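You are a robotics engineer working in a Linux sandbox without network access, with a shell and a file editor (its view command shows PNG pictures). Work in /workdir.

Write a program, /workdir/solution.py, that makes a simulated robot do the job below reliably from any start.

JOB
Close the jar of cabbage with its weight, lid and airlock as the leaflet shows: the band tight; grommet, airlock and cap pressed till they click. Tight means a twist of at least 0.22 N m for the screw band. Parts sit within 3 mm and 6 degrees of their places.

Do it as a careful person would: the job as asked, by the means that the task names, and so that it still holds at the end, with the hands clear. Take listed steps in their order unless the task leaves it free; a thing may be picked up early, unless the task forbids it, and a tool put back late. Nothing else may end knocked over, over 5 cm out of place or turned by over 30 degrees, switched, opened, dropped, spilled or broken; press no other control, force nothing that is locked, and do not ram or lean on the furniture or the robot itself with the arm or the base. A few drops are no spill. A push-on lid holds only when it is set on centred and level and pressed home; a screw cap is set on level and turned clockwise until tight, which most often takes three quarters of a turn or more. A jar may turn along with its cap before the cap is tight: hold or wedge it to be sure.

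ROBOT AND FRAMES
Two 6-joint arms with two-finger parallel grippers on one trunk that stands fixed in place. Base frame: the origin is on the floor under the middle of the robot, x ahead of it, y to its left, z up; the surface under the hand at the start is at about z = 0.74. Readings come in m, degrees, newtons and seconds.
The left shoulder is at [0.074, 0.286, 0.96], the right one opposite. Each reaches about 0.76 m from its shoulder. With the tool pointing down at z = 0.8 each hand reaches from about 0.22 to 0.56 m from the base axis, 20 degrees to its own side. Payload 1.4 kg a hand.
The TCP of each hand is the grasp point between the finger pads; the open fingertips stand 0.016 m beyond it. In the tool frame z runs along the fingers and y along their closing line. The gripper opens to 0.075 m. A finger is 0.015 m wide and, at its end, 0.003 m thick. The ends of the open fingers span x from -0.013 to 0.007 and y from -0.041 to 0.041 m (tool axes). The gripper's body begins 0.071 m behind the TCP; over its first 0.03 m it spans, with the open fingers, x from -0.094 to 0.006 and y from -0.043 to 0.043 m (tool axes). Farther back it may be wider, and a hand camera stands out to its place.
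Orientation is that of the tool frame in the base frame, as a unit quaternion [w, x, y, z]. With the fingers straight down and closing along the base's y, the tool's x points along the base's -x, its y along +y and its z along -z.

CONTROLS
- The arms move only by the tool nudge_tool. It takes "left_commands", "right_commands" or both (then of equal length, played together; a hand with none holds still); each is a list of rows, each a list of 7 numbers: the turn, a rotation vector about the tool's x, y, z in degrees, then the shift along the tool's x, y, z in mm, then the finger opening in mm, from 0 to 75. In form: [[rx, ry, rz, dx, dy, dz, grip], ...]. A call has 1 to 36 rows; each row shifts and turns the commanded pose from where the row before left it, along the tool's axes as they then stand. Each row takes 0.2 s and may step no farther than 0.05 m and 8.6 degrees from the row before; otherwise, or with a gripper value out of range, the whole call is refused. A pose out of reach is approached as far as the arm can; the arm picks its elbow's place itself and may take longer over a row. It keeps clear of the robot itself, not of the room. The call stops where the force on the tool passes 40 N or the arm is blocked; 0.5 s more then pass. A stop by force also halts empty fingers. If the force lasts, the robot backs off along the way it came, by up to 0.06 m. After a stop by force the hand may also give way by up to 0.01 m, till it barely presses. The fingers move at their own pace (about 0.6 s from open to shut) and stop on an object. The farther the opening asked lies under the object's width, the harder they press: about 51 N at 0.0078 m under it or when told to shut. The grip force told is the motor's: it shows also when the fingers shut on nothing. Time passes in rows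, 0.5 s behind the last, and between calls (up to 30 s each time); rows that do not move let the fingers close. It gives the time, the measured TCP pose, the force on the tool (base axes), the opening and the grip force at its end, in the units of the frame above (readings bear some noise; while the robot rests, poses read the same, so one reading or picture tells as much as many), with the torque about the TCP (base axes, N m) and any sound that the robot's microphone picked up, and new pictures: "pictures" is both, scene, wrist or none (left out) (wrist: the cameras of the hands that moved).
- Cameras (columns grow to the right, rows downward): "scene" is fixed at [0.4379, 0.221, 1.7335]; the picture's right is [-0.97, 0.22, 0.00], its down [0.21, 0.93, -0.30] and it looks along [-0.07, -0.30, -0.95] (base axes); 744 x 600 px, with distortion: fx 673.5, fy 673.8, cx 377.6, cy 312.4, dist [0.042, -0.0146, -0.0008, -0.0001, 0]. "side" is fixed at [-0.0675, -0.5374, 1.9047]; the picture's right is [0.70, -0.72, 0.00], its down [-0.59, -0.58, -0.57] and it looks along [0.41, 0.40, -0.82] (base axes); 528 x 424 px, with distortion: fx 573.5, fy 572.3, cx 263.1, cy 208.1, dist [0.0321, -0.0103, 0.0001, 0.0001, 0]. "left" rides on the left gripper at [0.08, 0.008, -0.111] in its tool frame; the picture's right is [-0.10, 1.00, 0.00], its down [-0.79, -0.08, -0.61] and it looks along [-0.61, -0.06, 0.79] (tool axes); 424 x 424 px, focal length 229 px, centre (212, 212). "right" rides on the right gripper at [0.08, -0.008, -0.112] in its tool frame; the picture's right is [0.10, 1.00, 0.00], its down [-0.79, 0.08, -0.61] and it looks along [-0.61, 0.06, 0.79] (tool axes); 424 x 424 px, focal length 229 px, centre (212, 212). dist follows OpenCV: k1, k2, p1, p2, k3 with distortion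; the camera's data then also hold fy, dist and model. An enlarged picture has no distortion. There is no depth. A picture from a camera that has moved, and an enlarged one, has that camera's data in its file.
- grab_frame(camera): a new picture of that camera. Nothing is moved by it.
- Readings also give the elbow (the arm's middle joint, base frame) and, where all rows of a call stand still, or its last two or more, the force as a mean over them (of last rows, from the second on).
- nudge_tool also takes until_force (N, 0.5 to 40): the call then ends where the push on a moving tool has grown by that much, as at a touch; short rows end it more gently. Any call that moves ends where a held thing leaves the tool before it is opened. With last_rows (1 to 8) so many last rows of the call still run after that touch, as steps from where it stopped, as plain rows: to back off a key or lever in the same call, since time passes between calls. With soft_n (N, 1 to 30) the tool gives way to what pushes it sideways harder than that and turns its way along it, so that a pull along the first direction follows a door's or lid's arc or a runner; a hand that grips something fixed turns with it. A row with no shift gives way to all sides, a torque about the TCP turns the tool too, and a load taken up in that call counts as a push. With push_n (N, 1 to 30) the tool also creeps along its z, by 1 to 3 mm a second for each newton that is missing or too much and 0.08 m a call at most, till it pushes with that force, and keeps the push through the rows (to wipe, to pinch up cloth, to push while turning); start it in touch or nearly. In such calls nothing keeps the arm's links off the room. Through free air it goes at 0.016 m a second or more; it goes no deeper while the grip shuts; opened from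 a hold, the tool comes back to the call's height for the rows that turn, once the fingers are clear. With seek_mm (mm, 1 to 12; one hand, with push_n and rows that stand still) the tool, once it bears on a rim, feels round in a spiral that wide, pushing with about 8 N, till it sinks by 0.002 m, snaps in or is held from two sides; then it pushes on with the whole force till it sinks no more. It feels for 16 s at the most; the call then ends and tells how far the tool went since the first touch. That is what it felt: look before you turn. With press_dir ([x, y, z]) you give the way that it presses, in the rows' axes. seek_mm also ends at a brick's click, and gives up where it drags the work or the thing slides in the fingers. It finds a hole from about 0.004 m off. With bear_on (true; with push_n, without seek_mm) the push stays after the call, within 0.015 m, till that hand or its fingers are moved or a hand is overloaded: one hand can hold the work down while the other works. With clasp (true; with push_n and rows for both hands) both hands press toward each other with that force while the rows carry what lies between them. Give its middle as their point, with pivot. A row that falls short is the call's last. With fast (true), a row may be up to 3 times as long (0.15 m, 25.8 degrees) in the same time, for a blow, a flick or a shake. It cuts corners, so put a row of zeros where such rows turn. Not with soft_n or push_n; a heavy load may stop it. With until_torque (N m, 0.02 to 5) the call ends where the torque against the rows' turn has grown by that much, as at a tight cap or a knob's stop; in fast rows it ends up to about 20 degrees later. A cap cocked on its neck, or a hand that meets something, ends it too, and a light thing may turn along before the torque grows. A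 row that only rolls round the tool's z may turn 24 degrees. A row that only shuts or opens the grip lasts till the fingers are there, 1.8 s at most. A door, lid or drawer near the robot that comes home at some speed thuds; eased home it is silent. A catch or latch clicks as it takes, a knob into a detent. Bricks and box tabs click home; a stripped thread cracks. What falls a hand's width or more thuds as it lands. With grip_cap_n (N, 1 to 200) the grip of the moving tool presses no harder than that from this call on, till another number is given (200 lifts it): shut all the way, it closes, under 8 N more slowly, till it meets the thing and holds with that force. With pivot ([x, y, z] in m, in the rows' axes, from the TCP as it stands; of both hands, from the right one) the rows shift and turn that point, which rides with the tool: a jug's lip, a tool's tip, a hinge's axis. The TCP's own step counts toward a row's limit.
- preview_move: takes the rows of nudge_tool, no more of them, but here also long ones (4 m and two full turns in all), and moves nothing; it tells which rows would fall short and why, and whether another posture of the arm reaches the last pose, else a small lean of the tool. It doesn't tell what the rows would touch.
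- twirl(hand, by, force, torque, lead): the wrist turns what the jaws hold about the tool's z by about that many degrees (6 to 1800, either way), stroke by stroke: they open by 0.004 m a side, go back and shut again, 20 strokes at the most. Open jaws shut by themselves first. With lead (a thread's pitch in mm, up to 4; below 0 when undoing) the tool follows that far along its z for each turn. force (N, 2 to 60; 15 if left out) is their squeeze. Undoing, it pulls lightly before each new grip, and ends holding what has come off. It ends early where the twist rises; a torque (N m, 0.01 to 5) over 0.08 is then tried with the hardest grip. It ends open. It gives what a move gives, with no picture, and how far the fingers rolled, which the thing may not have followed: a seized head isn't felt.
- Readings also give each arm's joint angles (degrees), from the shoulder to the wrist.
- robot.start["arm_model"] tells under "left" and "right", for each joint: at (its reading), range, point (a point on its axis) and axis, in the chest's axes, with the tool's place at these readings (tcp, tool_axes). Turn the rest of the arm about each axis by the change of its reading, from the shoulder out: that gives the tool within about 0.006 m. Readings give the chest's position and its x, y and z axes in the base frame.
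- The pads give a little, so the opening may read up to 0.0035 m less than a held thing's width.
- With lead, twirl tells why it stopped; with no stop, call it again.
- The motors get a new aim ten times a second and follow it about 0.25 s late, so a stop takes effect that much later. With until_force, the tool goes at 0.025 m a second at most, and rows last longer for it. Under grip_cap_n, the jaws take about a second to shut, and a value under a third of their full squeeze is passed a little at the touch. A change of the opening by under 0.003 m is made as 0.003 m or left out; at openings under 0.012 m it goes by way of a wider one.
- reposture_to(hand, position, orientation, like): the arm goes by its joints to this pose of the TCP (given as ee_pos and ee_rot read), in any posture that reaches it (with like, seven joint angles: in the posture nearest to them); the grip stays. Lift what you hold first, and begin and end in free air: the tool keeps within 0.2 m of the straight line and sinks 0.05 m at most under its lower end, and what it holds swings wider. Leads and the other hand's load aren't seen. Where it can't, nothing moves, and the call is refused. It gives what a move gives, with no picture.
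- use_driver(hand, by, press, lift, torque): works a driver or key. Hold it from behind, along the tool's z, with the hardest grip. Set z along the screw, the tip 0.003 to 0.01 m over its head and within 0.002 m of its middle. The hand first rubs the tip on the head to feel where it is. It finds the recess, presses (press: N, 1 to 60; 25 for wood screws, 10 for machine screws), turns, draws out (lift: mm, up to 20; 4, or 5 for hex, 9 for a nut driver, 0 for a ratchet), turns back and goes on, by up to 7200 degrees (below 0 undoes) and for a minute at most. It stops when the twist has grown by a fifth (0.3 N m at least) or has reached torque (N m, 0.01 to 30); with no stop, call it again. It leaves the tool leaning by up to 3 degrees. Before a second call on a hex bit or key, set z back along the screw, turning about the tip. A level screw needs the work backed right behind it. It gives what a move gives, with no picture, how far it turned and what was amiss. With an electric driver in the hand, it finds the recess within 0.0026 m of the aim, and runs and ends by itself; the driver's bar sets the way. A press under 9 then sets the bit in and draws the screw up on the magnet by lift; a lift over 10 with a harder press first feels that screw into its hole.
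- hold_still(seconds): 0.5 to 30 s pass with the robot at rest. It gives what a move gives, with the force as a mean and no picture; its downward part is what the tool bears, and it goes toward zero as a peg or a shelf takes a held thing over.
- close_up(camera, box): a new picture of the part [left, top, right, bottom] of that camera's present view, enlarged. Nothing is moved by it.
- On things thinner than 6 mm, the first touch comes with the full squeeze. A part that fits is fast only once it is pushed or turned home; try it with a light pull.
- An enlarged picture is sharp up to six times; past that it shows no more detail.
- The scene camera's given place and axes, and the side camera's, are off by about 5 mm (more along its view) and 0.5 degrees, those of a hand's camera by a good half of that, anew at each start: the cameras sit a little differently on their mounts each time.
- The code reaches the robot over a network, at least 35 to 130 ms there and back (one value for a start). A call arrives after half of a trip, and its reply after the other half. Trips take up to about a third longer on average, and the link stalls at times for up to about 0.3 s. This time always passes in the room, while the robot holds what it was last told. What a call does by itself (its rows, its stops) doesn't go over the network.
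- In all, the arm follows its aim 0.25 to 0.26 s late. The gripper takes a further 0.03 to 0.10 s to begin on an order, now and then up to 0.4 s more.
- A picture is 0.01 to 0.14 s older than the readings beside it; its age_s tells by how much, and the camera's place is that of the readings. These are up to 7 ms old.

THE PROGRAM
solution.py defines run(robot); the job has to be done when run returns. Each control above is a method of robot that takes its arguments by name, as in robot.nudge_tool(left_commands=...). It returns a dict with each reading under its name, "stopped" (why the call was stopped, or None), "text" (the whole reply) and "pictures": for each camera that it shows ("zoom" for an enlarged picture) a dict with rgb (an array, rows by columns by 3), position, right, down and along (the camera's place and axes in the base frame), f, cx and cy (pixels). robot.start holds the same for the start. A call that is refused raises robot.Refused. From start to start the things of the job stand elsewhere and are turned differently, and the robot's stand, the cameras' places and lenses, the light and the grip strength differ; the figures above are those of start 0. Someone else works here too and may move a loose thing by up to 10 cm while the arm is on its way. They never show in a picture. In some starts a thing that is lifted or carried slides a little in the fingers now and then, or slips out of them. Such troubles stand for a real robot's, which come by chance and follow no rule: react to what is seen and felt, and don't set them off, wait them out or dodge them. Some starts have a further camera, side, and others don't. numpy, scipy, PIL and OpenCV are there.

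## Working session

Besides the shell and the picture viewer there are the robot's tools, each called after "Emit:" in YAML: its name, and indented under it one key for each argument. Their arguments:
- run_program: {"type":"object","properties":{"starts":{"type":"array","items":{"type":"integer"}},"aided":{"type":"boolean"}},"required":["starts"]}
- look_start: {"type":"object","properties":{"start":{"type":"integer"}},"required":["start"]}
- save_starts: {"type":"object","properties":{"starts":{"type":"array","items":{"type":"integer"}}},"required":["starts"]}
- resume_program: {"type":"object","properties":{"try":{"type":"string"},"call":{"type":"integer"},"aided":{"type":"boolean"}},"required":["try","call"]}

Start 0 reads:
clock: 0.0
left_ee_pos: [0.2696, 0.0459, 1.0148]
left_ee_rot: [0.004, 0.003, 1.0, -0.001]
left_force: [0.2, -0.5, 0.8]
left_ft_torque: [0.0, 0.02, -0.01]
left_width: 0.075
left_grip_force: 0.1
left_joint angles: [45.1, 19.9, 0.0, 73.2, 86.6, 90.2, 44.9]
left_elbow: [0.137, 0.222, 1.2078]
right_ee_pos: [0.3107, -0.2442, 1.0136]
right_ee_rot: [0.001, 0.001, 1.0, -0.002]
right_force: [0.1, -0.2, 0.1]
right_ft_torque: [0.03, -0.03, -0.01]
right_width: 0.075
right_grip_force: 0.1
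right_joint angles: [10.8, 6.4, 0.0, 90.1, 83.4, 90.2, 10.9]
right_elbow: [0.1089, -0.291, 1.2219]
chest position: [0.0001, -0.0001, 0.9599]
chest axes: [[1.0, 0.0, 0.0], [0.0, 1.0, 0.0], [0.0, 0.0, 1.0]]
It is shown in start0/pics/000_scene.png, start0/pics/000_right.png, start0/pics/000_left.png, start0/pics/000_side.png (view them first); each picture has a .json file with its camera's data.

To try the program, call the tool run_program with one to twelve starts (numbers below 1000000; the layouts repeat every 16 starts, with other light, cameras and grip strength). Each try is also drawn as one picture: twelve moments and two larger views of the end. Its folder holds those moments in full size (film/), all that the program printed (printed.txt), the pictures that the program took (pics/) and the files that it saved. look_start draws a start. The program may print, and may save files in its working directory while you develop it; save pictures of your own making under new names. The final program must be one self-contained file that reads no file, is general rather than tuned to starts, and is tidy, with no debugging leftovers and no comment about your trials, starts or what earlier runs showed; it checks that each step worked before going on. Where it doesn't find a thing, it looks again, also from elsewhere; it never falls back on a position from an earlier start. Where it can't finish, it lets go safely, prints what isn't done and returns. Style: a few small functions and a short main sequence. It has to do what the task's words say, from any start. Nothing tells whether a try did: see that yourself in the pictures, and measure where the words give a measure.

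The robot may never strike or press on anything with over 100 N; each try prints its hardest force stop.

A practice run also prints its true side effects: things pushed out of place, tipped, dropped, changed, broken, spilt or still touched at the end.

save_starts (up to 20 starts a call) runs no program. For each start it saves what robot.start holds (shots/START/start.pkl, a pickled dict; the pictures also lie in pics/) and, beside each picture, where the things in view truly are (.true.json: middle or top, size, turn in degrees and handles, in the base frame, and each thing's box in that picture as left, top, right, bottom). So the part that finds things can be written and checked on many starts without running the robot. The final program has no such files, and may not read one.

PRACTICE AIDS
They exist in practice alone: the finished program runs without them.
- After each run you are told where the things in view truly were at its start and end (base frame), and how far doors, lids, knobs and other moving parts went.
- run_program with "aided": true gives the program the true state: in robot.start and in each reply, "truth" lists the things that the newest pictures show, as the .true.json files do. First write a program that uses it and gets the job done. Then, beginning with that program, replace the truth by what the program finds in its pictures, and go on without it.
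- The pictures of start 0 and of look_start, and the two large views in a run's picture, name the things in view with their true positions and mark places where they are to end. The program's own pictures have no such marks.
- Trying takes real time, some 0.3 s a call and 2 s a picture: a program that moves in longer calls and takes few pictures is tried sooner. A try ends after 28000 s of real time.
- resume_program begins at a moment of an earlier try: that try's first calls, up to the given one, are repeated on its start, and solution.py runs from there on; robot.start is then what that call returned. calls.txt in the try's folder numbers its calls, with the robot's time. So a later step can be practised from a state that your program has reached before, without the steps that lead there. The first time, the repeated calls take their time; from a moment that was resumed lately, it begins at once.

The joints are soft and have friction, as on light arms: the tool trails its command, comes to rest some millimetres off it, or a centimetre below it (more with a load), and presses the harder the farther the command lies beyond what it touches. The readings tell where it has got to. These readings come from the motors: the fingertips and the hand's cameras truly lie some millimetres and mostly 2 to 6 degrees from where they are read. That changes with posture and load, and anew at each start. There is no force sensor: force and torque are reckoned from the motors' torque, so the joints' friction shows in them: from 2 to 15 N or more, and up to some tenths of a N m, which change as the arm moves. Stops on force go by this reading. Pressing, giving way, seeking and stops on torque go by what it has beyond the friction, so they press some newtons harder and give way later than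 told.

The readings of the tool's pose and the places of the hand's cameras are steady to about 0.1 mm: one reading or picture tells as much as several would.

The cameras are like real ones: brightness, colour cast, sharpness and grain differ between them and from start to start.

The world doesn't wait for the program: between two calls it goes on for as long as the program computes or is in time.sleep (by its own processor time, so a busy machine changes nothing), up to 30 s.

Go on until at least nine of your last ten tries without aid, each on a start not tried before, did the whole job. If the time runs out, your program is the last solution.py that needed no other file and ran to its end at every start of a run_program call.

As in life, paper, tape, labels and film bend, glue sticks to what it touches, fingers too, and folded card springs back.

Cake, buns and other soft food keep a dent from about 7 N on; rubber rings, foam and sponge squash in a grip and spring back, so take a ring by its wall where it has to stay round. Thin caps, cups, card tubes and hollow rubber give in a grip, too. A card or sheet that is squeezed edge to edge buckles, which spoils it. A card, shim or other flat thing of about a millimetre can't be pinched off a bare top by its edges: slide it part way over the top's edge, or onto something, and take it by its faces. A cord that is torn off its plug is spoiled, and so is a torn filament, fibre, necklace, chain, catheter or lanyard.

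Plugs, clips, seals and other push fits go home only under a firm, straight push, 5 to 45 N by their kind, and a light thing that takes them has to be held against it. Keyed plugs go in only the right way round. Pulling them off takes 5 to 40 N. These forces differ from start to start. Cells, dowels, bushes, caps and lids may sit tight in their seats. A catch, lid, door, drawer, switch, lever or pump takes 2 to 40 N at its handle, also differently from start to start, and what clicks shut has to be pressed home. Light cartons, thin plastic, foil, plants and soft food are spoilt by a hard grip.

```bash
cd /workdir; ls -laR . | head -60; nproc; free -g; python3 -c "import cv2, scipy, numpy; print(cv2.__version__, scipy.__version__, numpy.__version__)"
```

```text
.:
total 16
drwxr-xr-x  4 agent agent 4096 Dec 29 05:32 .
drwxr-xr-x 22 root  root  4096 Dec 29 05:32 ..
drwxr-xr-x  2 agent agent 4096 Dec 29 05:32 pics
drwxr-xr-x  3 agent agent 4096 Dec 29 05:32 start0

./pics:
total 8
drwxr-xr-x 2 agent agent 4096 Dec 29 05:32 .
drwxr-xr-x 4 agent agent 4096 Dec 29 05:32 ..

./start0:
total 12
drwxr-xr-x 3 agent agent 4096 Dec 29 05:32 .
drwxr-xr-x 4 agent agent 4096 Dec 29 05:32 ..
drwxr-xr-x 2 agent agent 4096 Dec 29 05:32 pics

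./start0/pics:
total 1476
drwxr-xr-x 2 agent agent   4096 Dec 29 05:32 .
drwxr-xr-x 3 agent agent   4096 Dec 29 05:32 ..
-rw-r--r-- 1 agent agent    199 Jan  1  1970 000_left.json
-rw-r--r-- 1 agent agent 240751 Jan  1  1970 000_left.png
-rw-r--r-- 1 agent agent    199 Jan  1  1970 000_right.json
-rw-r--r-- 1 agent agent 293897 Jan  1  1970 000_right.png
-rw-r--r-- 1 agent agent    276 Jan  1  1970 000_scene.json
-rw-r--r-- 1 agent agent 614567 Jan  1  1970 000_scene.png
-rw-r--r-- 1 agent agent    277 Jan  1  1970 000_side.json
-rw-r--r-- 1 agent agent 330805 Jan  1  1970 000_side.png
2
               total        used        free      shared  buff/cache   available
Mem:               3           0           3           0           0           3
Swap:              0           0           0
4.12.0 1.16.1 2.3.5
```

View /workdir/start0/pics/000_scene.png

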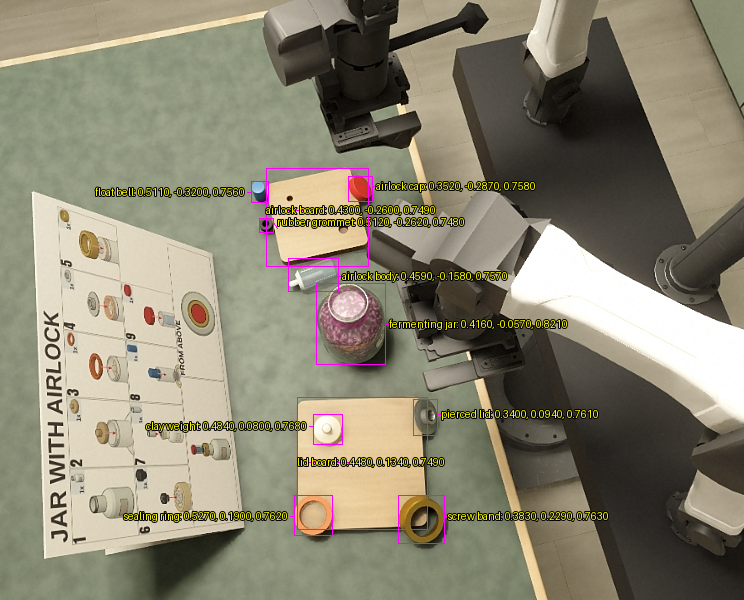

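View /workdir/start0/pics/000_right.png

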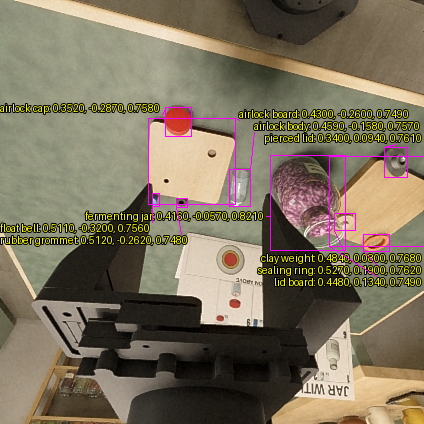

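View /workdir/start0/pics/000_left.png

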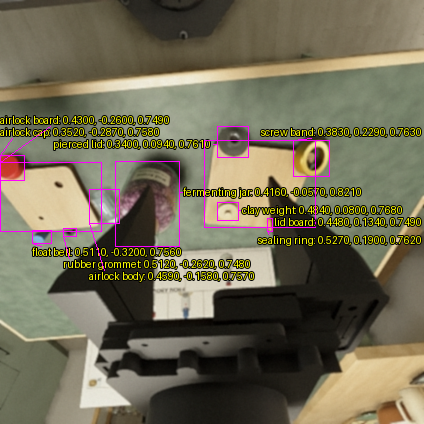

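View /workdir/start0/pics/000_side.png

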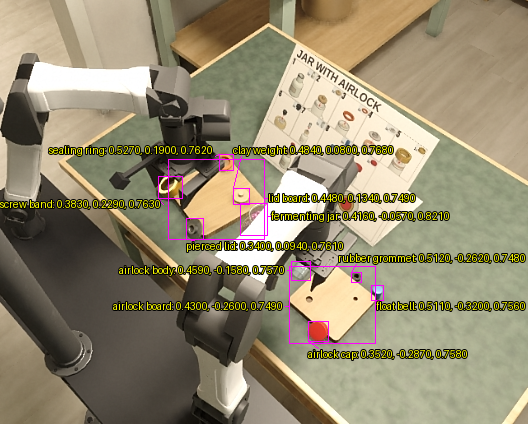

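Emit:
save_starts:
  starts: [0,1,2,3,4,5,6,7,8,9,10,11,12,13,14,15]

```text
shots/0: start.pkl, pics/000_scene.true.json, pics/000_right.true.json, pics/000_left.true.json, pics/000_side.true.json
shots/1: start.pkl, pics/000_scene.true.json, pics/000_right.true.json, pics/000_left.true.json, pics/000_side.true.json
shots/2: start.pkl, pics/000_scene.true.json, pics/000_right.true.json, pics/000_left.true.json, pics/000_side.true.json
shots/3: start.pkl, pics/000_scene.true.json, pics/000_right.true.json, pics/000_left.true.json, pics/000_side.true.json
shots/4: start.pkl, pics/000_scene.true.json, pics/000_right.true.json, pics/000_left.true.json, pics/000_side.true.json
shots/5: start.pkl, pics/000_scene.true.json, pics/000_right.true.json, pics/000_left.true.json, pics/000_side.true.json
shots/6: start.pkl, pics/000_scene.true.json, pics/000_right.true.json, pics/000_left.true.json, pics/000_side.true.json
shots/7: start.pkl, pics/000_scene.true.json, pics/000_right.true.json, pics/000_left.true.json, pics/000_side.true.json
shots/8: start.pkl, pics/000_scene.true.json, pics/000_right.true.json, pics/000_left.true.json, pics/000_side.true.json
shots/9: start.pkl, pics/000_scene.true.json, pics/000_right.true.json, pics/000_left.true.json, pics/000_side.true.json
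shots/10: start.pkl, pics/000_scene.true.json, pics/000_right.true.json, pics/000_left.true.json, pics/000_side.true.json
shots/11: start.pkl, pics/000_scene.true.json, pics/000_right.true.json, pics/000_left.true.json, pics/000_side.true.json
shots/12: start.pkl, pics/000_scene.true.json, pics/000_right.true.json, pics/000_left.true.json, pics/000_side.true.json
shots/13: start.pkl, pics/000_scene.true.json, pics/000_right.true.json, pics/000_left.true.json, pics/000_side.true.json
shots/14: start.pkl, pics/000_scene.true.json, pics/000_right.true.json, pics/000_left.true.json, pics/000_side.true.json
shots/15: start.pkl, pics/000_scene.true.json, pics/000_right.true.json, pics/000_left.true.json, pics/000_side.true.json
```

```bash
cd /workdir; cat start0/pics/*.json; ls -R shots | head -40
```

```text
{"position": [0.1894, 0.0541, 1.1265], "right": [0.1031, 0.9947, -0.0005], "down": [0.7834, -0.0809, 0.6163], "along": [0.613, -0.0639, -0.7875], "f": 228.8, "cx": 212.0, "cy": 212.0, "age_s": 0.044}{"position": [0.2307, -0.2506, 1.1246], "right": [-0.0937, 0.9956, -0.0021], "down": [0.7875, 0.0754, 0.6117], "along": [0.6091, 0.0557, -0.791], "f": 228.8, "cx": 212.0, "cy": 212.0, "age_s": 0.028}{"position": [0.4379, 0.221, 1.7335], "right": [-0.9745, 0.2243, 0.0], "down": [0.2136, 0.9281, -0.3049], "along": [-0.0684, -0.2971, -0.9524], "f": 673.5, "cx": 377.6, "cy": 312.4, "fy": 673.8, "dist": [0.042, -0.0146, -0.0008, -0.0001, 0], "model": "radial", "age_s": 0.081}{"position": [-0.0675, -0.5374, 1.9047], "right": [0.6986, -0.7155, 0.0], "down": [-0.5894, -0.5755, -0.5669], "along": [0.4057, 0.396, -0.8238], "f": 573.5, "cx": 263.1, "cy": 208.1, "fy": 572.3, "dist": [0.0321, -0.0103, 0.0001, 0.0001, 0], "model": "radial", "age_s": 0.064}shots:
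0
1
10
11
12
13
14
15
2
3
4
5
6
7
8
9

shots/0:
pics
start.pkl

shots/0/pics:
000_left.json
000_left.png
000_left.true.json
000_right.json
000_right.png
000_right.true.json
000_scene.json
000_scene.png
000_scene.true.json
000_side.json
000_side.png
000_side.true.json

shots/1:
pics
start.pkl
```

```bash
cd /workdir; cat shots/0/pics/000_scene.true.json; echo; python3 -c "
import pickle
s=pickle.load(open('shots/0/start.pkl','rb'))
for k,v in s.items():
    if k=='pictures':
        for c,p in v.items(): print(c,{a:(b if a!='rgb' else b.shape) for a,b in p.items()})
    else: print(k,repr(v))
"
python3 -c "
from PIL import Image
W=Image.new('RGB',(4*496,4*400))
for i in range(16):
    W.paste(Image.open(f'/workdir/shots/{i}/pics/000_scene.png').resize((496,400)),((i%4)*496,(i//4)*400))
W.save('/tmp/all.png')
for i in range(16):
    print(i,Image.open(f'/workdir/shots/{i}/pics/000_scene.png').size,Image.open(f'/workdir/shots/{i}/pics/000_left.png').size)
"
```

```text
{"time_s": 0.0, "things": [{"name": "fermenting jar", "centre": [0.416, -0.057, 0.821], "size": [0.096, 0.096, 0.162], "yaw": -108.0, "tilt": 0, "foot_top_z": [0.74, 0.902], "box": [316, 283, 385, 364]}, {"name": "clay weight", "centre": [0.484, 0.08, 0.768], "size": [0.042, 0.042, 0.021], "yaw": -101.0, "tilt": 0, "foot_top_z": [0.758, 0.779], "box": [313, 414, 342, 444]}, {"name": "sealing ring", "centre": [0.527, 0.19, 0.762], "size": [0.052, 0.052, 0.009], "yaw": 180.0, "tilt": 0, "foot_top_z": [0.758, 0.767], "box": [294, 495, 332, 535]}, {"name": "pierced lid", "centre": [0.34, 0.094, 0.761], "size": [0.052, 0.052, 0.016], "yaw": 22.0, "tilt": 46, "foot_top_z": [0.731, 0.791], "box": [413, 399, 437, 435]}, {"name": "float bell", "centre": [0.511, -0.32, 0.756], "size": [0.022, 0.022, 0.032], "yaw": -43.0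, "tilt": 0, "foot_top_z": [0.74, 0.772], "box": [251, 181, 268, 202]}, {"name": "screw band", "centre": [0.383, 0.229, 0.763], "size": [0.06, 0.06, 0.021], "yaw": -133.0, "tilt": 27, "foot_top_z": [0.737, 0.788], "box": [398, 495, 444, 543]}, {"name": "rubber grommet", "centre": [0.512, -0.262, 0.748], "size": [0.021, 0.02, 0.017], "yaw": -57.0, "tilt": 0, "foot_top_z": [0.74, 0.757], "box": [259, 218, 273, 232]}, {"name": "airlock body", "centre": [0.459, -0.158, 0.757], "size": [0.034, 0.034, 0.074], "yaw": 87.0, "tilt": 90, "foot_top_z": [0.74, 0.774], "box": [288, 258, 338, 291]}, {"name": "airlock cap", "centre": [0.352, -0.287, 0.758], "size": [0.041, 0.041, 0.012], "yaw": -79.0, "tilt": 47, "foot_top_z": [0.736, 0.781], "box": [348, 176, 372, 201]}, {"name": "airlock board", "centre": [0.43, -0.26, 0.749], "size": [0.14, 0.14, 0.018], "yaw": -90.0, "tilt": 0, "foot_top_z": [0.74, 0.758], "box": [266, 168, 368, 266]}, {"name": "lid board", "centre": [0.448, 0.134, 0.749], "size": [0.18, 0.18, 0.018], "yaw": -101.0, "tilt": 0, "foot_top_z": [0.74, 0.758], "box": [297, 397, 427, 529]}]}
stopped None
text 'clock: 0.0\nleft_ee_pos: [0.2696, 0.0459, 1.0148]\nleft_ee_rot: [0.004, 0.003, 1.0, -0.001]\nleft_force: [0.2, -0.5, 0.8]\nleft_ft_torque: [0.0, 0.02, -0.01]\nleft_width: 0.075\nleft_grip_force: 0.1\nleft_joint angles: [45.1, 19.9, 0.0, 73.2, 86.6, 90.2, 44.9]\nleft_elbow: [0.137, 0.222, 1.2078]\nright_ee_pos: [0.3107, -0.2442, 1.0136]\nright_ee_rot: [0.001, 0.001, 1.0, -0.002]\nright_force: [0.1, -0.2, 0.1]\nright_ft_torque: [0.03, -0.03, -0.01]\nright_width: 0.075\nright_grip_force: 0.1\nright_joint angles: [10.8, 6.4, 0.0, 90.1, 83.4, 90.2, 10.9]\nright_elbow: [0.1089, -0.291, 1.2219]\nchest position: [0.0001, -0.0001, 0.9599]\nchest axes: [[1.0, 0.0, 0.0], [0.0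, 1.0, 0.0], [0.0, 0.0, 1.0]]'
clock 0.0
left_ee_pos [0.2696, 0.0459, 1.0148]
left_ee_rot [0.004, 0.003, 1.0, -0.001]
left_force [0.2, -0.5, 0.8]
left_ft_torque [0.0, 0.02, -0.01]
left_width 0.075
left_grip_force 0.1
left_joint angles [45.1, 19.9, 0.0, 73.2, 86.6, 90.2, 44.9]
left_elbow [0.137, 0.222, 1.2078]
right_ee_pos [0.3107, -0.2442, 1.0136]
right_ee_rot [0.001, 0.001, 1.0, -0.002]
right_force [0.1, -0.2, 0.1]
right_ft_torque [0.03, -0.03, -0.01]
right_width 0.075
right_grip_force 0.1
right_joint angles [10.8, 6.4, 0.0, 90.1, 83.4, 90.2, 10.9]
right_elbow [0.1089, -0.291, 1.2219]
chest position [0.0001, -0.0001, 0.9599]
chest axes [[1.0, 0.0, 0.0], [0.0, 1.0, 0.0], [0.0, 0.0, 1.0]]
scene {'position': array([0.4379, 0.221 , 1.7335]), 'right': array([-0.9745,  0.2243,  0.    ]), 'down': array([ 0.2136,  0.9281, -0.3049]), 'along': array([-0.0684, -0.2971, -0.9524]), 'f': 673.5, 'cx': 377.6, 'cy': 312.4, 'fy': 673.8, 'dist': array([ 0.042 , -0.0146, -0.0008, -0.0001,  0.    ]), 'model': 'radial', 'age_s': 0.081, 'rgb': (600, 744, 3)}
right {'position': array([ 0.2307, -0.2506,  1.1246]), 'right': array([-0.0937,  0.9956, -0.0021]), 'down': array([0.7875, 0.0754, 0.6117]), 'along': array([ 0.6091,  0.0557, -0.791 ]), 'f': 228.8, 'cx': 212.0, 'cy': 212.0, 'age_s': 0.028, 'rgb': (424, 424, 3)}
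left {'position': array([0.1894, 0.0541, 1.1265]), 'right': array([ 1.031e-01,  9.947e-01, -5.000e-04]), 'down': array([ 0.7834, -0.0809,  0.6163]), 'along': array([ 0.613 , -0.0639, -0.7875]), 'f': 228.8, 'cx': 212.0, 'cy': 212.0, 'age_s': 0.044, 'rgb': (424, 424, 3)}
side {'position': array([-0.0675, -0.5374,  1.9047]), 'right': array([ 0.6986, -0.7155,  0.    ]), 'down': array([-0.5894, -0.5755, -0.5669]), 'along': array([ 0.4057,  0.396 , -0.8238]), 'f': 573.5, 'cx': 263.1, 'cy': 208.1, 'fy': 572.3, 'dist': array([ 0.0321, -0.0103,  0.0001,  0.0001,  0.    ]), 'model': 'radial', 'age_s': 0.064, 'rgb': (424, 528, 3)}
arm_model {'left': {'at': [45.14, 19.86, 0.0, 73.15, 86.63, 90.2, 44.88], 'range': [[-148.0, 173.0], [-88.0, 118.0], [0.0, 0.0], [2.0, 175.0], [-88.0, 88.0], [2.0, 178.0], [-118.0, 118.0]], 'point': [[0.06, 0.3, -0.0409], [0.0741, 0.2858, 0.0], [0.0741, 0.2858, 0.0], [0.1373, 0.2222, 0.2483], [0.3121, 0.0466, 0.2954], [0.3404, 0.0183, 0.2216], [0.3127, 0.0462, 0.1861]], 'axis': [[0.0, 0.0, -1.0], [0.7088, 0.7054, 0.0], [0.0, 0.0, 0.0], [0.7088, 0.7054, 0.0], [0.7088, 0.7054, 0.0], [0.7054, -0.7088, 0.0062], [-0.0069, 0.0019, 1.0]], 'slides': [False, False, False, False, False, False, False], 'tcp': [0.2696, 0.0461, 0.0548], 'tool_axes': [[-1.0, 0.0045, -0.0069], [0.0045, 1.0, -0.0019], [0.0069, -0.0019, -1.0]]}, 'right': {'at': [10.8, 6.4, 0.0, 90.13, 83.44, 90.18, 10.93], 'range': [[-148.0, 173.0], [-88.0, 118.0], [0.0, 0.0], [2.0, 175.0], [-88.0, 88.0], [2.0, 178.0], [-118.0, 118.0]], 'point': [[0.06, -0.3, -0.0409], [0.0796, -0.2962, 0.0], [0.0796, -0.2962, 0.0], [0.1086, -0.2907, 0.2624], [0.3544, -0.2438, 0.2941], [0.3932, -0.2364, 0.2201], [0.3544, -0.2439, 0.1848]], 'axis': [[0.0, 0.0, 1.0], [-0.1874, 0.9823, 0.0], [0.0, 0.0, 0.0], [-0.1874, 0.9823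, 0.0], [-0.1874, 0.9823, 0.0], [-0.9823, -0.1874, -0.0006], [0.0011, -0.0029, -1.0]], 'slides': [False, False, False, False, False, False, False], 'tcp': [0.3106, -0.2442, 0.0537], 'tool_axes': [[-1.0, 0.0023, -0.0012], [0.0023, 1.0, -0.0029], [0.0011, -0.0029, -1.0]]}}
0 (744, 600) (424, 424)
1 (744, 600) (424, 424)
2 (744, 600) (424, 424)
3 (744, 600) (424, 424)
4 (744, 600) (424, 424)
5 (744, 600) (424, 424)
6 (744, 600) (424, 424)
7 (744, 600) (424, 424)
8 (744, 600) (424, 424)
9 (744, 600) (424, 424)
10 (744, 600) (424, 424)
11 (744, 600) (424, 424)
12 (744, 600) (424, 424)
13 (744, 600) (424, 424)
14 (744, 600) (424, 424)
15 (744, 600) (424, 424)
```

View /tmp/all.png

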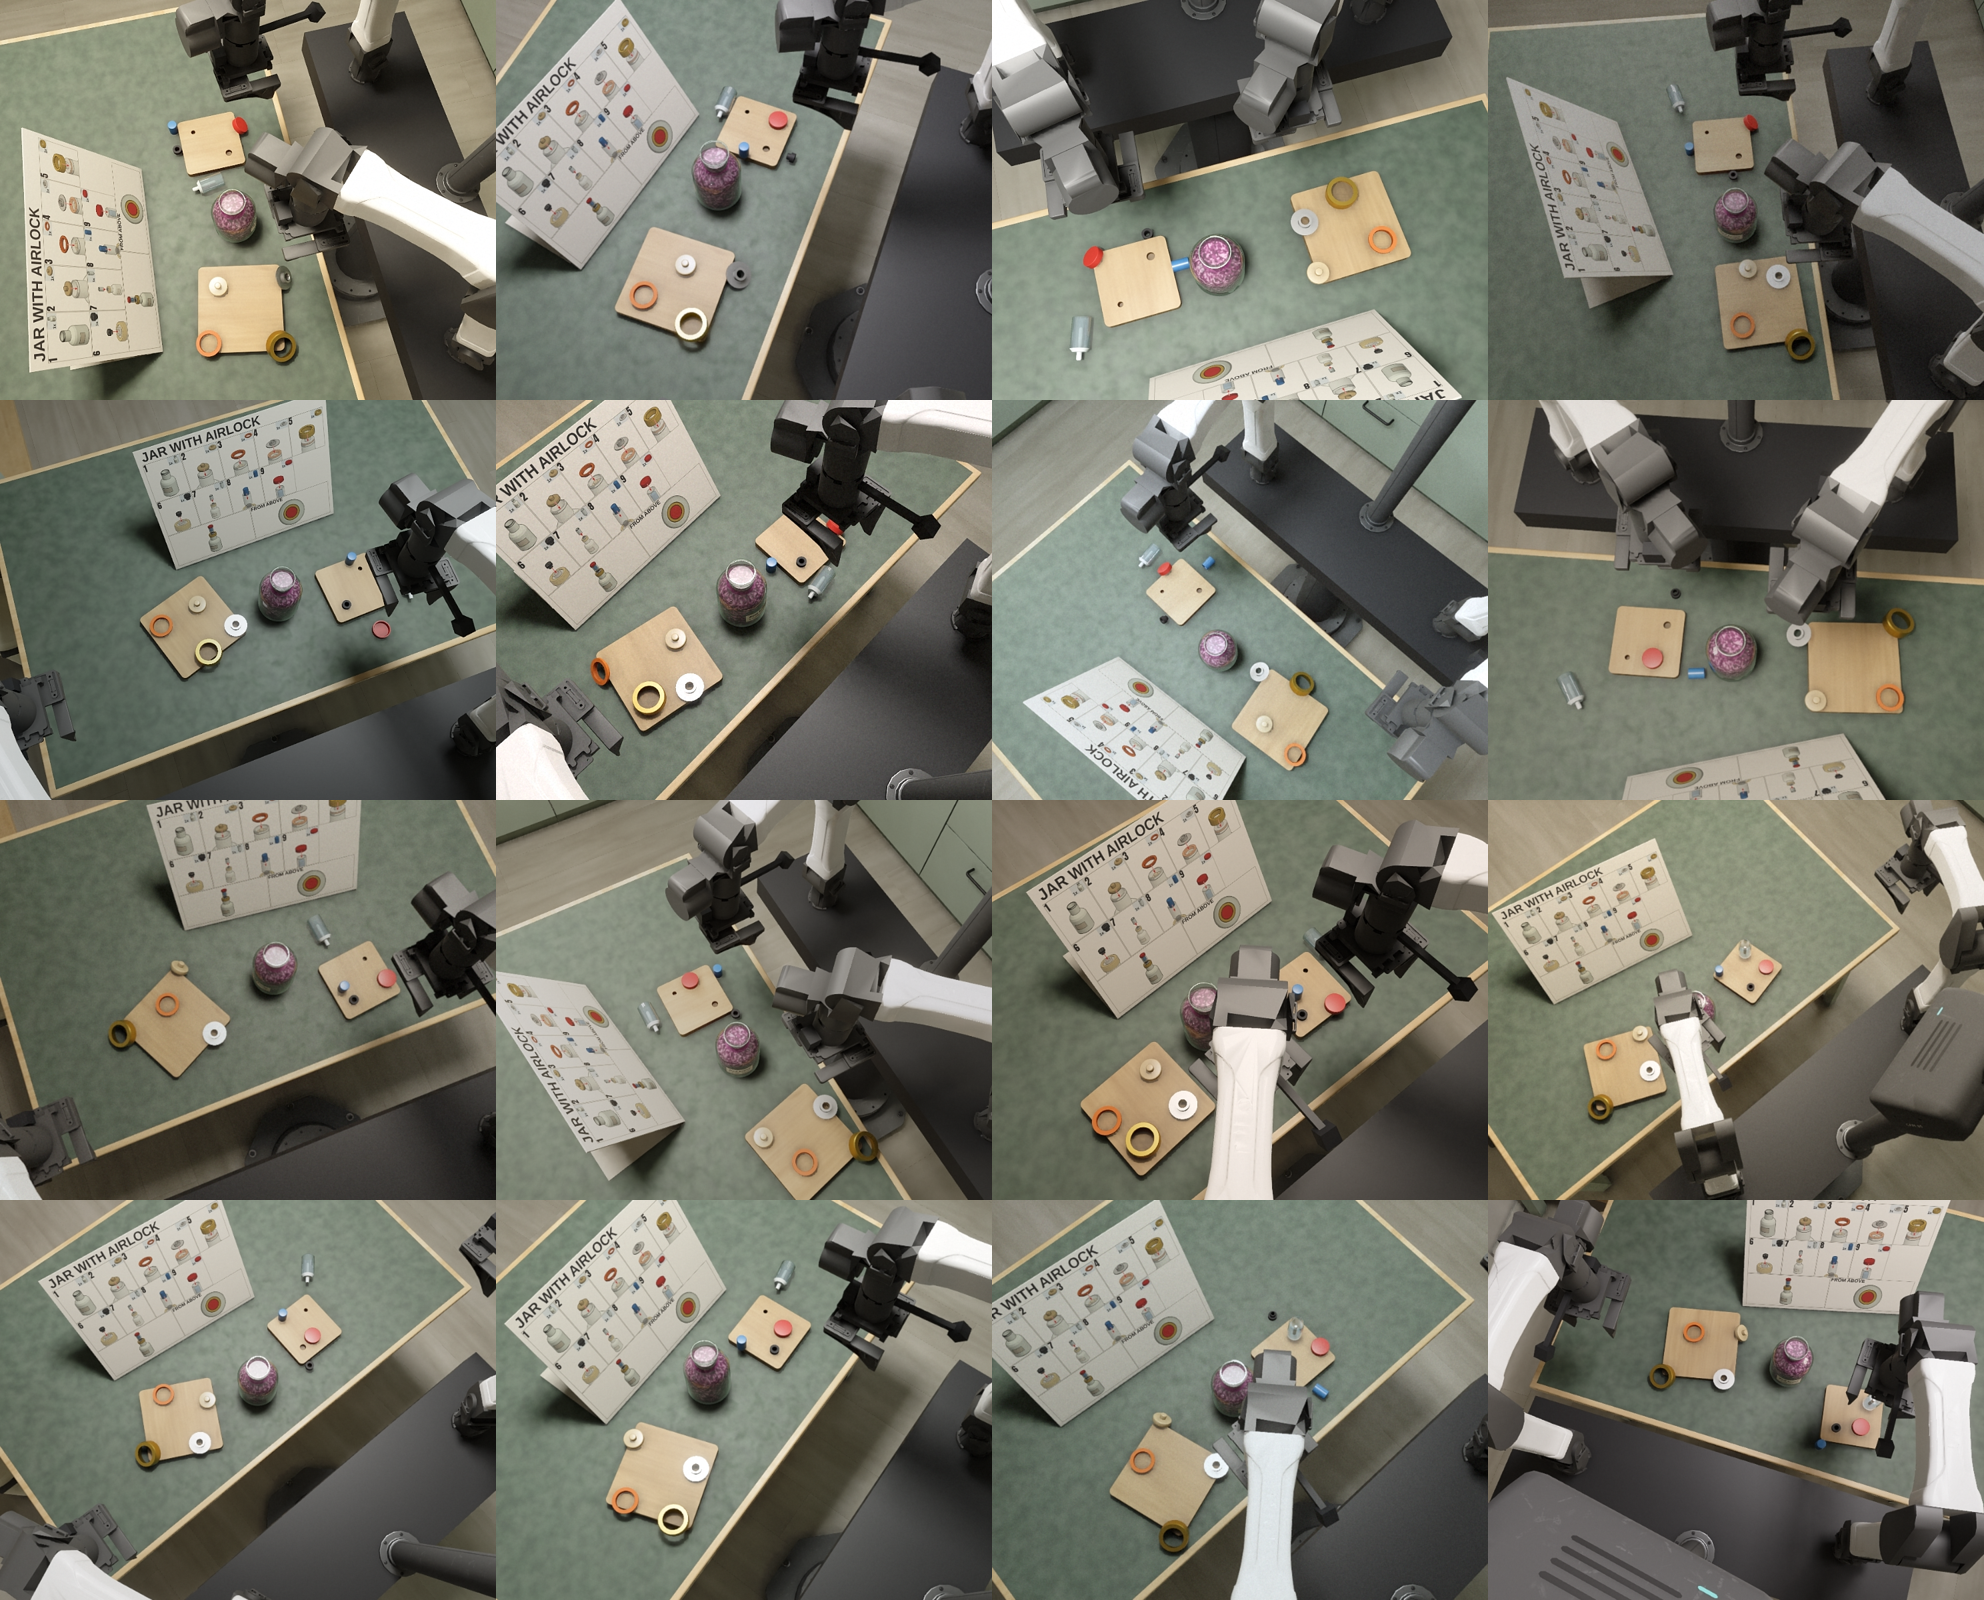

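```bash
cd /workdir; python3 -c "
import json,glob
D={}
for i in range(16):
    for f in glob.glob(f'shots/{i}/pics/*.true.json'):
        for t in json.load(open(f))['things']:
            D.setdefault(t['name'],{})[i]=t
for n,d in D.items():
    print(n)
    for i in range(16):
        if i in d:
            t=d[i]; print('  ',i,t['centre'],t['size'],t['yaw'],t['tilt'],t['foot_top_z'],{k:v for k,v in t.items() if k not in ('name','centre','size','yaw','tilt','foot_top_z','box')})
"

```

```text
fermenting jar
   0 [0.416, -0.057, 0.821] [0.096, 0.096, 0.162] -108.0 0 [0.74, 0.902] {}
   1 [0.504, -0.053, 0.821] [0.096, 0.096, 0.162] 105.0 0 [0.74, 0.902] {}
   2 [0.453, -0.108, 0.821] [0.096, 0.096, 0.162] -89.0 0 [0.74, 0.902] {}
   3 [0.417, -0.059, 0.821] [0.096, 0.096, 0.162] 156.0 0 [0.74, 0.902] {}
   4 [0.478, -0.079, 0.821] [0.096, 0.096, 0.162] -3.0 0 [0.74, 0.902] {}
   5 [0.402, -0.075, 0.821] [0.096, 0.096, 0.162] -90.0 0 [0.74, 0.902] {}
   6 [0.479, -0.064, 0.821] [0.096, 0.096, 0.162] -13.0 0 [0.74, 0.902] {}
   7 [0.401, 0.013, 0.821] [0.096, 0.096, 0.162] -58.0 0 [0.74, 0.902] {}
   8 [0.528, -0.034, 0.821] [0.096, 0.096, 0.162] -158.0 0 [0.74, 0.902] {}
   9 [0.407, -0.085, 0.821] [0.096, 0.096, 0.162] 157.0 0 [0.74, 0.902] {}
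   10 [0.491, 0.033, 0.821] [0.096, 0.096, 0.162] 24.0 0 [0.74, 0.902] {}
   11 [0.44, 0.082, 0.821] [0.096, 0.096, 0.162] 120.0 0 [0.74, 0.902] {}
   12 [0.438, -0.021, 0.821] [0.096, 0.096, 0.162] -20.0 0 [0.74, 0.902] {}
   13 [0.568, -0.128, 0.821] [0.096, 0.096, 0.162] -14.0 0 [0.74, 0.902] {}
   14 [0.488, -0.047, 0.821] [0.096, 0.096, 0.162] -85.0 0 [0.74, 0.902] {}
   15 [0.426, -0.081, 0.821] [0.096, 0.096, 0.162] -82.0 0 [0.74, 0.902] {}
clay weight
   0 [0.484, 0.08, 0.768] [0.042, 0.042, 0.021] -101.0 0 [0.758, 0.779] {}
   1 [0.495, 0.127, 0.768] [0.042, 0.042, 0.021] 137.0 0 [0.758, 0.779] {}
   2 [0.51, 0.065, 0.768] [0.042, 0.042, 0.021] -31.0 0 [0.758, 0.779] {}
   3 [0.401, 0.056, 0.768] [0.042, 0.042, 0.021] -164.0 0 [0.758, 0.779] {}
   4 [0.532, 0.103, 0.768] [0.042, 0.042, 0.021] -52.0 0 [0.758, 0.779] {}
   5 [0.439, 0.07, 0.768] [0.042, 0.042, 0.021] -146.0 0 [0.758, 0.779] {}
   6 [0.53, 0.143, 0.768] [0.042, 0.042, 0.021] -139.0 0 [0.758, 0.779] {}
   7 [0.476, 0.181, 0.768] [0.042, 0.042, 0.021] 29.0 0 [0.758, 0.779] {}
   8 [0.62, 0.16, 0.761] [0.042, 0.042, 0.021] -74.0 52 [0.736, 0.787] {}
   9 [0.447, 0.1, 0.768] [0.042, 0.042, 0.021] 89.0 0 [0.758, 0.779] {}
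   10 [0.485, 0.172, 0.768] [0.042, 0.042, 0.021] -84.0 0 [0.758, 0.779] {}
   11 [0.503, 0.226, 0.768] [0.042, 0.042, 0.021] -53.0 0 [0.758, 0.779] {}
   12 [0.487, 0.099, 0.768] [0.042, 0.042, 0.021] 41.0 0 [0.758, 0.779] {}
   13 [0.61, 0.067, 0.768] [0.042, 0.042, 0.021] 160.0 0 [0.758, 0.779] {}
   14 [0.55, 0.105, 0.761] [0.042, 0.042, 0.021] -115.0 48 [0.733, 0.789] {}
   15 [0.476, 0.055, 0.761] [0.042, 0.042, 0.021] 19.0 52 [0.736, 0.787] {}
sealing ring
   0 [0.527, 0.19, 0.762] [0.052, 0.052, 0.009] 180.0 0 [0.758, 0.767] {}
   1 [0.544, 0.21, 0.762] [0.052, 0.052, 0.009] -87.0 0 [0.758, 0.767] {}
   2 [0.483, 0.199, 0.762] [0.052, 0.052, 0.009] -89.0 0 [0.758, 0.767] {}
   3 [0.425, 0.173, 0.762] [0.052, 0.052, 0.009] -88.0 0 [0.758, 0.767] {}
   4 [0.512, 0.196, 0.762] [0.052, 0.052, 0.009] 101.0 0 [0.758, 0.767] {}
   5 [0.495, 0.211, 0.759] [0.052, 0.052, 0.009] 119.0 48 [0.73, 0.788] {}
   6 [0.531, 0.245, 0.762] [0.052, 0.052, 0.009] -130.0 0 [0.758, 0.767] {}
   7 [0.46, 0.324, 0.762] [0.052, 0.052, 0.009] 63.0 0 [0.758, 0.767] {}
   8 [0.545, 0.216, 0.762] [0.052, 0.052, 0.009] -118.0 0 [0.758, 0.767] {}
   9 [0.397, 0.184, 0.762] [0.052, 0.052, 0.009] -112.0 0 [0.758, 0.767] {}
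   10 [0.454, 0.286, 0.762] [0.052, 0.052, 0.009] -164.0 0 [0.758, 0.767] {}
   11 [0.525, 0.319, 0.762] [0.052, 0.052, 0.009] -178.0 0 [0.758, 0.767] {}
   12 [0.567, 0.173, 0.762] [0.052, 0.052, 0.009] -41.0 0 [0.758, 0.767] {}
   13 [0.54, 0.174, 0.762] [0.052, 0.052, 0.009] 158.0 0 [0.758, 0.767] {}
   14 [0.505, 0.195, 0.762] [0.052, 0.052, 0.009] -137.0 0 [0.758, 0.767] {}
   15 [0.44, 0.172, 0.762] [0.052, 0.052, 0.009] -78.0 0 [0.758, 0.767] {}
pierced lid
   0 [0.34, 0.094, 0.761] [0.052, 0.052, 0.016] 22.0 46 [0.731, 0.791] {}
   1 [0.394, 0.104, 0.753] [0.052, 0.052, 0.016] 167.0 23 [0.734, 0.773] {}
   2 [0.411, 0.071, 0.766] [0.052, 0.052, 0.016] 32.0 0 [0.758, 0.773] {}
   3 [0.336, 0.078, 0.766] [0.052, 0.052, 0.016] -88.0 0 [0.758, 0.773] {}
   4 [0.454, 0.036, 0.766] [0.052, 0.052, 0.016] -65.0 0 [0.758, 0.773] {}
   5 [0.351, 0.116, 0.766] [0.052, 0.052, 0.016] -9.0 0 [0.758, 0.773] {}
   6 [0.442, 0.046, 0.753] [0.052, 0.052, 0.016] -100.0 23 [0.734, 0.773] {}
   7 [0.342, 0.144, 0.753] [0.052, 0.052, 0.016] 109.0 23 [0.734, 0.773] {}
   8 [0.446, 0.14, 0.766] [0.052, 0.052, 0.016] 117.0 0 [0.758, 0.773] {}
   9 [0.298, 0.109, 0.766] [0.052, 0.052, 0.016] -134.0 0 [0.758, 0.773] {}
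   10 [0.393, 0.163, 0.766] [0.052, 0.052, 0.016] -84.0 0 [0.758, 0.773] {}
   11 [0.408, 0.265, 0.766] [0.052, 0.052, 0.016] 63.0 0 [0.758, 0.773] {}
   12 [0.415, 0.177, 0.766] [0.052, 0.052, 0.016] -109.0 0 [0.758, 0.773] {}
   13 [0.468, 0.041, 0.766] [0.052, 0.052, 0.016] 166.0 0 [0.758, 0.773] {}
   14 [0.394, 0.086, 0.766] [0.052, 0.052, 0.016] -108.0 0 [0.758, 0.773] {}
   15 [0.347, 0.063, 0.766] [0.052, 0.052, 0.016] 138.0 0 [0.758, 0.774] {}
float bell
   0 [0.511, -0.32, 0.756] [0.022, 0.022, 0.032] -43.0 0 [0.74, 0.772] {}
   1 [0.483, -0.145, 0.774] [0.022, 0.022, 0.032] 42.0 0 [0.758, 0.79] {}
   2 [0.423, -0.174, 0.751] [0.022, 0.022, 0.032] 180.0 89 [0.739, 0.762] {}
   3 [0.511, -0.255, 0.756] [0.022, 0.022, 0.032] -114.0 0 [0.74, 0.772] {}
   4 [0.512, -0.275, 0.774] [0.022, 0.022, 0.032] -86.0 0 [0.758, 0.79] {}
   5 [0.417, -0.177, 0.756] [0.022, 0.022, 0.032] -102.0 0 [0.74, 0.772] {}
   6 [0.318, -0.264, 0.751] [0.022, 0.022, 0.032] -91.0 89 [0.737, 0.764] {}
   7 [0.437, -0.055, 0.751] [0.022, 0.022, 0.032] -174.0 89 [0.739, 0.762] {}
   8 [0.438, -0.164, 0.774] [0.022, 0.022, 0.032] -83.0 0 [0.758, 0.79] {}
   9 [0.347, -0.3, 0.756] [0.022, 0.022, 0.032] 10.0 0 [0.74, 0.772] {}
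   10 [0.434, -0.144, 0.774] [0.022, 0.022, 0.032] 45.0 0 [0.758, 0.79] {}
   11 [0.506, -0.042, 0.774] [0.022, 0.022, 0.032] -164.0 0 [0.758, 0.79] {}
   12 [0.538, -0.185, 0.774] [0.022, 0.022, 0.032] -157.0 0 [0.758, 0.79] {}
   13 [0.562, -0.24, 0.774] [0.022, 0.022, 0.032] 83.0 0 [0.758, 0.79] {}
   14 [0.368, -0.197, 0.751] [0.022, 0.022, 0.032] 103.0 89 [0.737, 0.764] {}
   15 [0.263, -0.205, 0.756] [0.022, 0.022, 0.032] -144.0 0 [0.74, 0.772] {}
screw band
   0 [0.383, 0.229, 0.763] [0.06, 0.06, 0.021] -133.0 27 [0.737, 0.788] {}
   1 [0.437, 0.228, 0.768] [0.06, 0.06, 0.021] -44.0 0 [0.758, 0.779] {}
   2 [0.376, 0.155, 0.768] [0.06, 0.06, 0.021] 89.0 0 [0.758, 0.779] {}
   3 [0.309, 0.223, 0.762] [0.06, 0.06, 0.021] 56.0 26 [0.735, 0.79] {}
   4 [0.413, 0.115, 0.768] [0.06, 0.06, 0.021] 180.0 0 [0.758, 0.779] {}
   5 [0.388, 0.182, 0.768] [0.06, 0.06, 0.021] -101.0 0 [0.758, 0.779] {}
   6 [0.391, 0.146, 0.763] [0.06, 0.06, 0.021] -151.0 28 [0.736, 0.79] {}
   7 [0.307, 0.344, 0.761] [0.06, 0.06, 0.021] -21.0 21 [0.737, 0.784] {}
   8 [0.52, 0.331, 0.763] [0.06, 0.06, 0.021] 61.0 27 [0.734, 0.791] {}
   9 [0.272, 0.216, 0.761] [0.06, 0.06, 0.021] -24.0 23 [0.738, 0.784] {}
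   10 [0.384, 0.254, 0.768] [0.06, 0.06, 0.021] -84.0 0 [0.758, 0.779] {}
   11 [0.413, 0.415, 0.763] [0.06, 0.06, 0.021] 8.0 27 [0.736, 0.79] {}
   12 [0.473, 0.289, 0.764] [0.06, 0.06, 0.021] -15.0 30 [0.737, 0.791] {}
   13 [0.438, 0.148, 0.768] [0.06, 0.06, 0.021] 118.0 0 [0.758, 0.779] {}
   14 [0.343, 0.243, 0.762] [0.06, 0.06, 0.021] 32.0 24 [0.737, 0.786] {}
   15 [0.31, 0.21, 0.761] [0.06, 0.06, 0.021] -141.0 22 [0.736, 0.786] {}
rubber grommet
   0 [0.512, -0.262, 0.748] [0.021, 0.02, 0.017] -57.0 0 [0.74, 0.757] {}
   1 [0.389, -0.178, 0.75] [0.021, 0.02, 0.017] -91.0 90 [0.736, 0.764] {}
   2 [0.349, -0.221, 0.748] [0.021, 0.02, 0.017] 137.0 0 [0.74, 0.757] {}
   3 [0.412, -0.177, 0.748] [0.021, 0.02, 0.017] 91.0 0 [0.74, 0.757] {}
   4 [0.412, -0.223, 0.758] [0.021, 0.02, 0.017] -88.0 0 [0.75, 0.767] {}
   5 [0.376, -0.223, 0.758] [0.021, 0.02, 0.017] -92.0 0 [0.75, 0.767] {}
   6 [0.515, -0.238, 0.749] [0.021, 0.02, 0.017] 107.0 63 [0.733, 0.766] {}
   7 [0.271, -0.116, 0.748] [0.021, 0.02, 0.017] 88.0 180 [0.74, 0.757] {}
   8 [0.404, -0.177, 0.758] [0.021, 0.02, 0.017] -83.0 0 [0.75, 0.767] {}
   9 [0.362, -0.18, 0.748] [0.021, 0.02, 0.017] 105.0 0 [0.74, 0.757] {}
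   10 [0.394, -0.124, 0.758] [0.021, 0.02, 0.017] -90.0 0 [0.75, 0.767] {}
   11 [0.42, -0.081, 0.758] [0.021, 0.02, 0.017] -76.0 0 [0.75, 0.767] {}
   12 [0.397, -0.156, 0.748] [0.021, 0.02, 0.017] 71.0 0 [0.74, 0.757] {}
   13 [0.497, -0.275, 0.758] [0.021, 0.02, 0.017] -88.0 0 [0.75, 0.767] {}
   14 [0.577, -0.244, 0.748] [0.021, 0.02, 0.017] -64.0 180 [0.74, 0.757] {}
   15 [0.312, -0.229, 0.758] [0.021, 0.02, 0.017] -82.0 0 [0.75, 0.767] {}
airlock body
   0 [0.459, -0.158, 0.757] [0.034, 0.034, 0.074] 87.0 90 [0.74, 0.774] {}
   1 [0.571, -0.247, 0.757] [0.034, 0.034, 0.074] 3.0 90 [0.738, 0.776] {}
   2 [0.505, -0.376, 0.757] [0.034, 0.034, 0.074] -99.0 90 [0.74, 0.774] {}
   3 [0.535, -0.396, 0.757] [0.034, 0.034, 0.074] 15.0 90 [0.735, 0.779] {}
   4 [0.411, -0.382, 0.757] [0.034, 0.034, 0.074] -111.0 90 [0.74, 0.774] {}
   5 [0.318, -0.214, 0.757] [0.034, 0.034, 0.074] -171.0 90 [0.737, 0.777] {}
   6 [0.422, -0.399, 0.757] [0.034, 0.034, 0.074] 7.0 90 [0.74, 0.774] {}
   7 [0.492, -0.294, 0.757] [0.034, 0.034, 0.074] 124.0 90 [0.733, 0.781] {}
   8 [0.581, -0.172, 0.757] [0.034, 0.034, 0.074] 96.0 90 [0.737, 0.777] {}
   9 [0.543, -0.265, 0.757] [0.034, 0.034, 0.074] 129.0 90 [0.74, 0.774] {}
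   10 [0.493, -0.259, 0.757] [0.034, 0.034, 0.074] -99.0 90 [0.74, 0.774] {}
   11 [0.507, -0.133, 0.781] [0.034, 0.034, 0.074] -76.0 0 [0.744, 0.818] {}
   12 [0.6, -0.325, 0.757] [0.034, 0.034, 0.074] 48.0 90 [0.739, 0.775] {}
   13 [0.593, -0.445, 0.757] [0.034, 0.034, 0.074] -167.0 90 [0.733, 0.781] {}
   14 [0.506, -0.244, 0.781] [0.034, 0.034, 0.074] -90.0 0 [0.744, 0.818] {}
   15 [0.394, -0.29, 0.781] [0.034, 0.034, 0.074] -82.0 0 [0.744, 0.818] {}
airlock cap
   0 [0.352, -0.287, 0.758] [0.041, 0.041, 0.012] -79.0 47 [0.736, 0.781] {}
   1 [0.444, -0.246, 0.764] [0.041, 0.041, 0.012] -90.0 0 [0.758, 0.77] {}
   2 [0.366, -0.327, 0.757] [0.041, 0.041, 0.012] 32.0 40 [0.737, 0.778] {}
   3 [0.355, -0.312, 0.759] [0.041, 0.041, 0.012] -153.0 47 [0.737, 0.781] {}
   4 [0.332, -0.278, 0.746] [0.041, 0.041, 0.012] -163.0 180 [0.74, 0.752] {}
   5 [0.38, -0.336, 0.759] [0.041, 0.041, 0.012] 109.0 49 [0.736, 0.782] {}
   6 [0.416, -0.338, 0.758] [0.041, 0.041, 0.012] 0.0 43 [0.74, 0.777] {}
   7 [0.416, -0.144, 0.764] [0.041, 0.041, 0.012] 63.0 0 [0.758, 0.77] {}
   8 [0.422, -0.265, 0.764] [0.041, 0.041, 0.012] 84.0 0 [0.758, 0.77] {}
   9 [0.419, -0.305, 0.764] [0.041, 0.041, 0.012] 151.0 0 [0.758, 0.77] {}
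   10 [0.372, -0.19, 0.764] [0.041, 0.041, 0.012] 33.0 0 [0.758, 0.77] {}
   11 [0.437, -0.151, 0.764] [0.041, 0.041, 0.012] -76.0 0 [0.758, 0.77] {}
   12 [0.45, -0.21, 0.764] [0.041, 0.041, 0.012] 83.0 0 [0.758, 0.77] {}
   13 [0.512, -0.328, 0.764] [0.041, 0.041, 0.012] -137.0 0 [0.758, 0.77] {}
   14 [0.443, -0.264, 0.764] [0.041, 0.041, 0.012] -147.0 0 [0.758, 0.77] {}
   15 [0.331, -0.284, 0.764] [0.041, 0.041, 0.012] -29.0 0 [0.758, 0.77] {}
airlock board
   0 [0.43, -0.26, 0.749] [0.14, 0.14, 0.018] -90.0 0 [0.74, 0.758] {}
   1 [0.48, -0.21, 0.749] [0.14, 0.14, 0.018] -90.0 0 [0.74, 0.758] {}
   2 [0.43, -0.26, 0.749] [0.14, 0.14, 0.018] -90.0 0 [0.74, 0.758] {}
   3 [0.43, -0.26, 0.749] [0.14, 0.14, 0.018] -90.0 0 [0.74, 0.758] {}
   4 [0.449, -0.257, 0.749] [0.14, 0.14, 0.018] -88.0 0 [0.74, 0.758] {}
   5 [0.411, -0.26, 0.749] [0.14, 0.14, 0.018] -92.0 0 [0.74, 0.758] {}
   6 [0.43, -0.26, 0.749] [0.14, 0.14, 0.018] -90.0 0 [0.74, 0.758] {}
   7 [0.38, -0.16, 0.749] [0.14, 0.14, 0.018] -90.0 0 [0.74, 0.758] {}
   8 [0.444, -0.209, 0.749] [0.14, 0.14, 0.018] -83.0 0 [0.74, 0.758] {}
   9 [0.43, -0.26, 0.749] [0.14, 0.14, 0.018] -90.0 0 [0.74, 0.758] {}
   10 [0.43, -0.16, 0.749] [0.14, 0.14, 0.018] -90.0 0 [0.74, 0.758] {}
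   11 [0.463, -0.107, 0.749] [0.14, 0.14, 0.018] -76.0 0 [0.74, 0.758] {}
   12 [0.48, -0.21, 0.749] [0.14, 0.14, 0.018] -90.0 0 [0.74, 0.758] {}
   13 [0.534, -0.309, 0.749] [0.14, 0.14, 0.018] -88.0 0 [0.74, 0.758] {}
   14 [0.47, -0.208, 0.749] [0.14, 0.14, 0.018] -90.0 0 [0.74, 0.758] {}
   15 [0.353, -0.26, 0.749] [0.14, 0.14, 0.018] -82.0 0 [0.74, 0.758] {}
lid board
   0 [0.448, 0.134, 0.749] [0.18, 0.18, 0.018] -101.0 0 [0.74, 0.758] {}
   1 [0.5, 0.162, 0.749] [0.18, 0.18, 0.018] -87.0 0 [0.74, 0.758] {}
   2 [0.438, 0.152, 0.749] [0.18, 0.18, 0.018] -89.0 0 [0.74, 0.758] {}
   3 [0.381, 0.126, 0.749] [0.18, 0.18, 0.018] -88.0 0 [0.74, 0.758] {}
   4 [0.49, 0.128, 0.749] [0.18, 0.18, 0.018] -72.0 0 [0.74, 0.758] {}
   5 [0.425, 0.128, 0.749] [0.18, 0.18, 0.018] -101.0 0 [0.74, 0.758] {}
   6 [0.492, 0.163, 0.749] [0.18, 0.18, 0.018] -82.0 0 [0.74, 0.758] {}
   7 [0.402, 0.256, 0.749] [0.18, 0.18, 0.018] -87.0 0 [0.74, 0.758] {}
   8 [0.504, 0.214, 0.749] [0.18, 0.18, 0.018] -63.0 0 [0.74, 0.758] {}
   9 [0.376, 0.147, 0.749] [0.18, 0.18, 0.018] -78.0 0 [0.74, 0.758] {}
   10 [0.434, 0.213, 0.749] [0.18, 0.18, 0.018] -84.0 0 [0.74, 0.758] {}
   11 [0.458, 0.31, 0.749] [0.18, 0.18, 0.018] -113.0 0 [0.74, 0.758] {}
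   12 [0.493, 0.178, 0.749] [0.18, 0.18, 0.018] -118.0 0 [0.74, 0.758] {}
   14 [0.445, 0.177, 0.749] [0.18, 0.18, 0.018] -72.0 0 [0.74, 0.758] {}
   15 [0.42, 0.146, 0.749] [0.18, 0.18, 0.018] -78.0 0 [0.74, 0.758] {}
airlock leaflet
   7 [0.68, 0.061, 0.873] [0.42, 0.193, 0.265] -75.0 0 [0.74, 1.005] {}
   9 [0.706, -0.204, 0.873] [0.42, 0.193, 0.265] -80.0 0 [0.74, 1.005] {}
   15 [0.697, -0.101, 0.873] [0.42, 0.193, 0.265] -76.0 0 [0.74, 1.005] {}
```

```bash
cd /workdir; cat > solution.py <<'E'
import numpy as np, cv2
def run(robot):
    def z(cam, box, name):
        r = robot.close_up(camera=cam, box=box)
        p = r['pictures']['zoom']
        print(name, p['rgb'].shape, {k:v for k,v in p.items() if k!='rgb'}, [k for k in r])
    z('scene',[0,0,340,340],'a')
    z('scene',[0,130,170,300],'b')
    z('scene',[100,30,270,200],'c')
    z('scene',[200,0,370,170],'d')
    z('scene',[80,160,250,330],'e')
    z('scene',[180,80,350,250],'f')
    z('scene',[320,130,490,300],'g')
    z('scene',[150,320,340,510],'h')
    z('scene',[260,190,380,320],'i')
E
```

```text
(no output)
```

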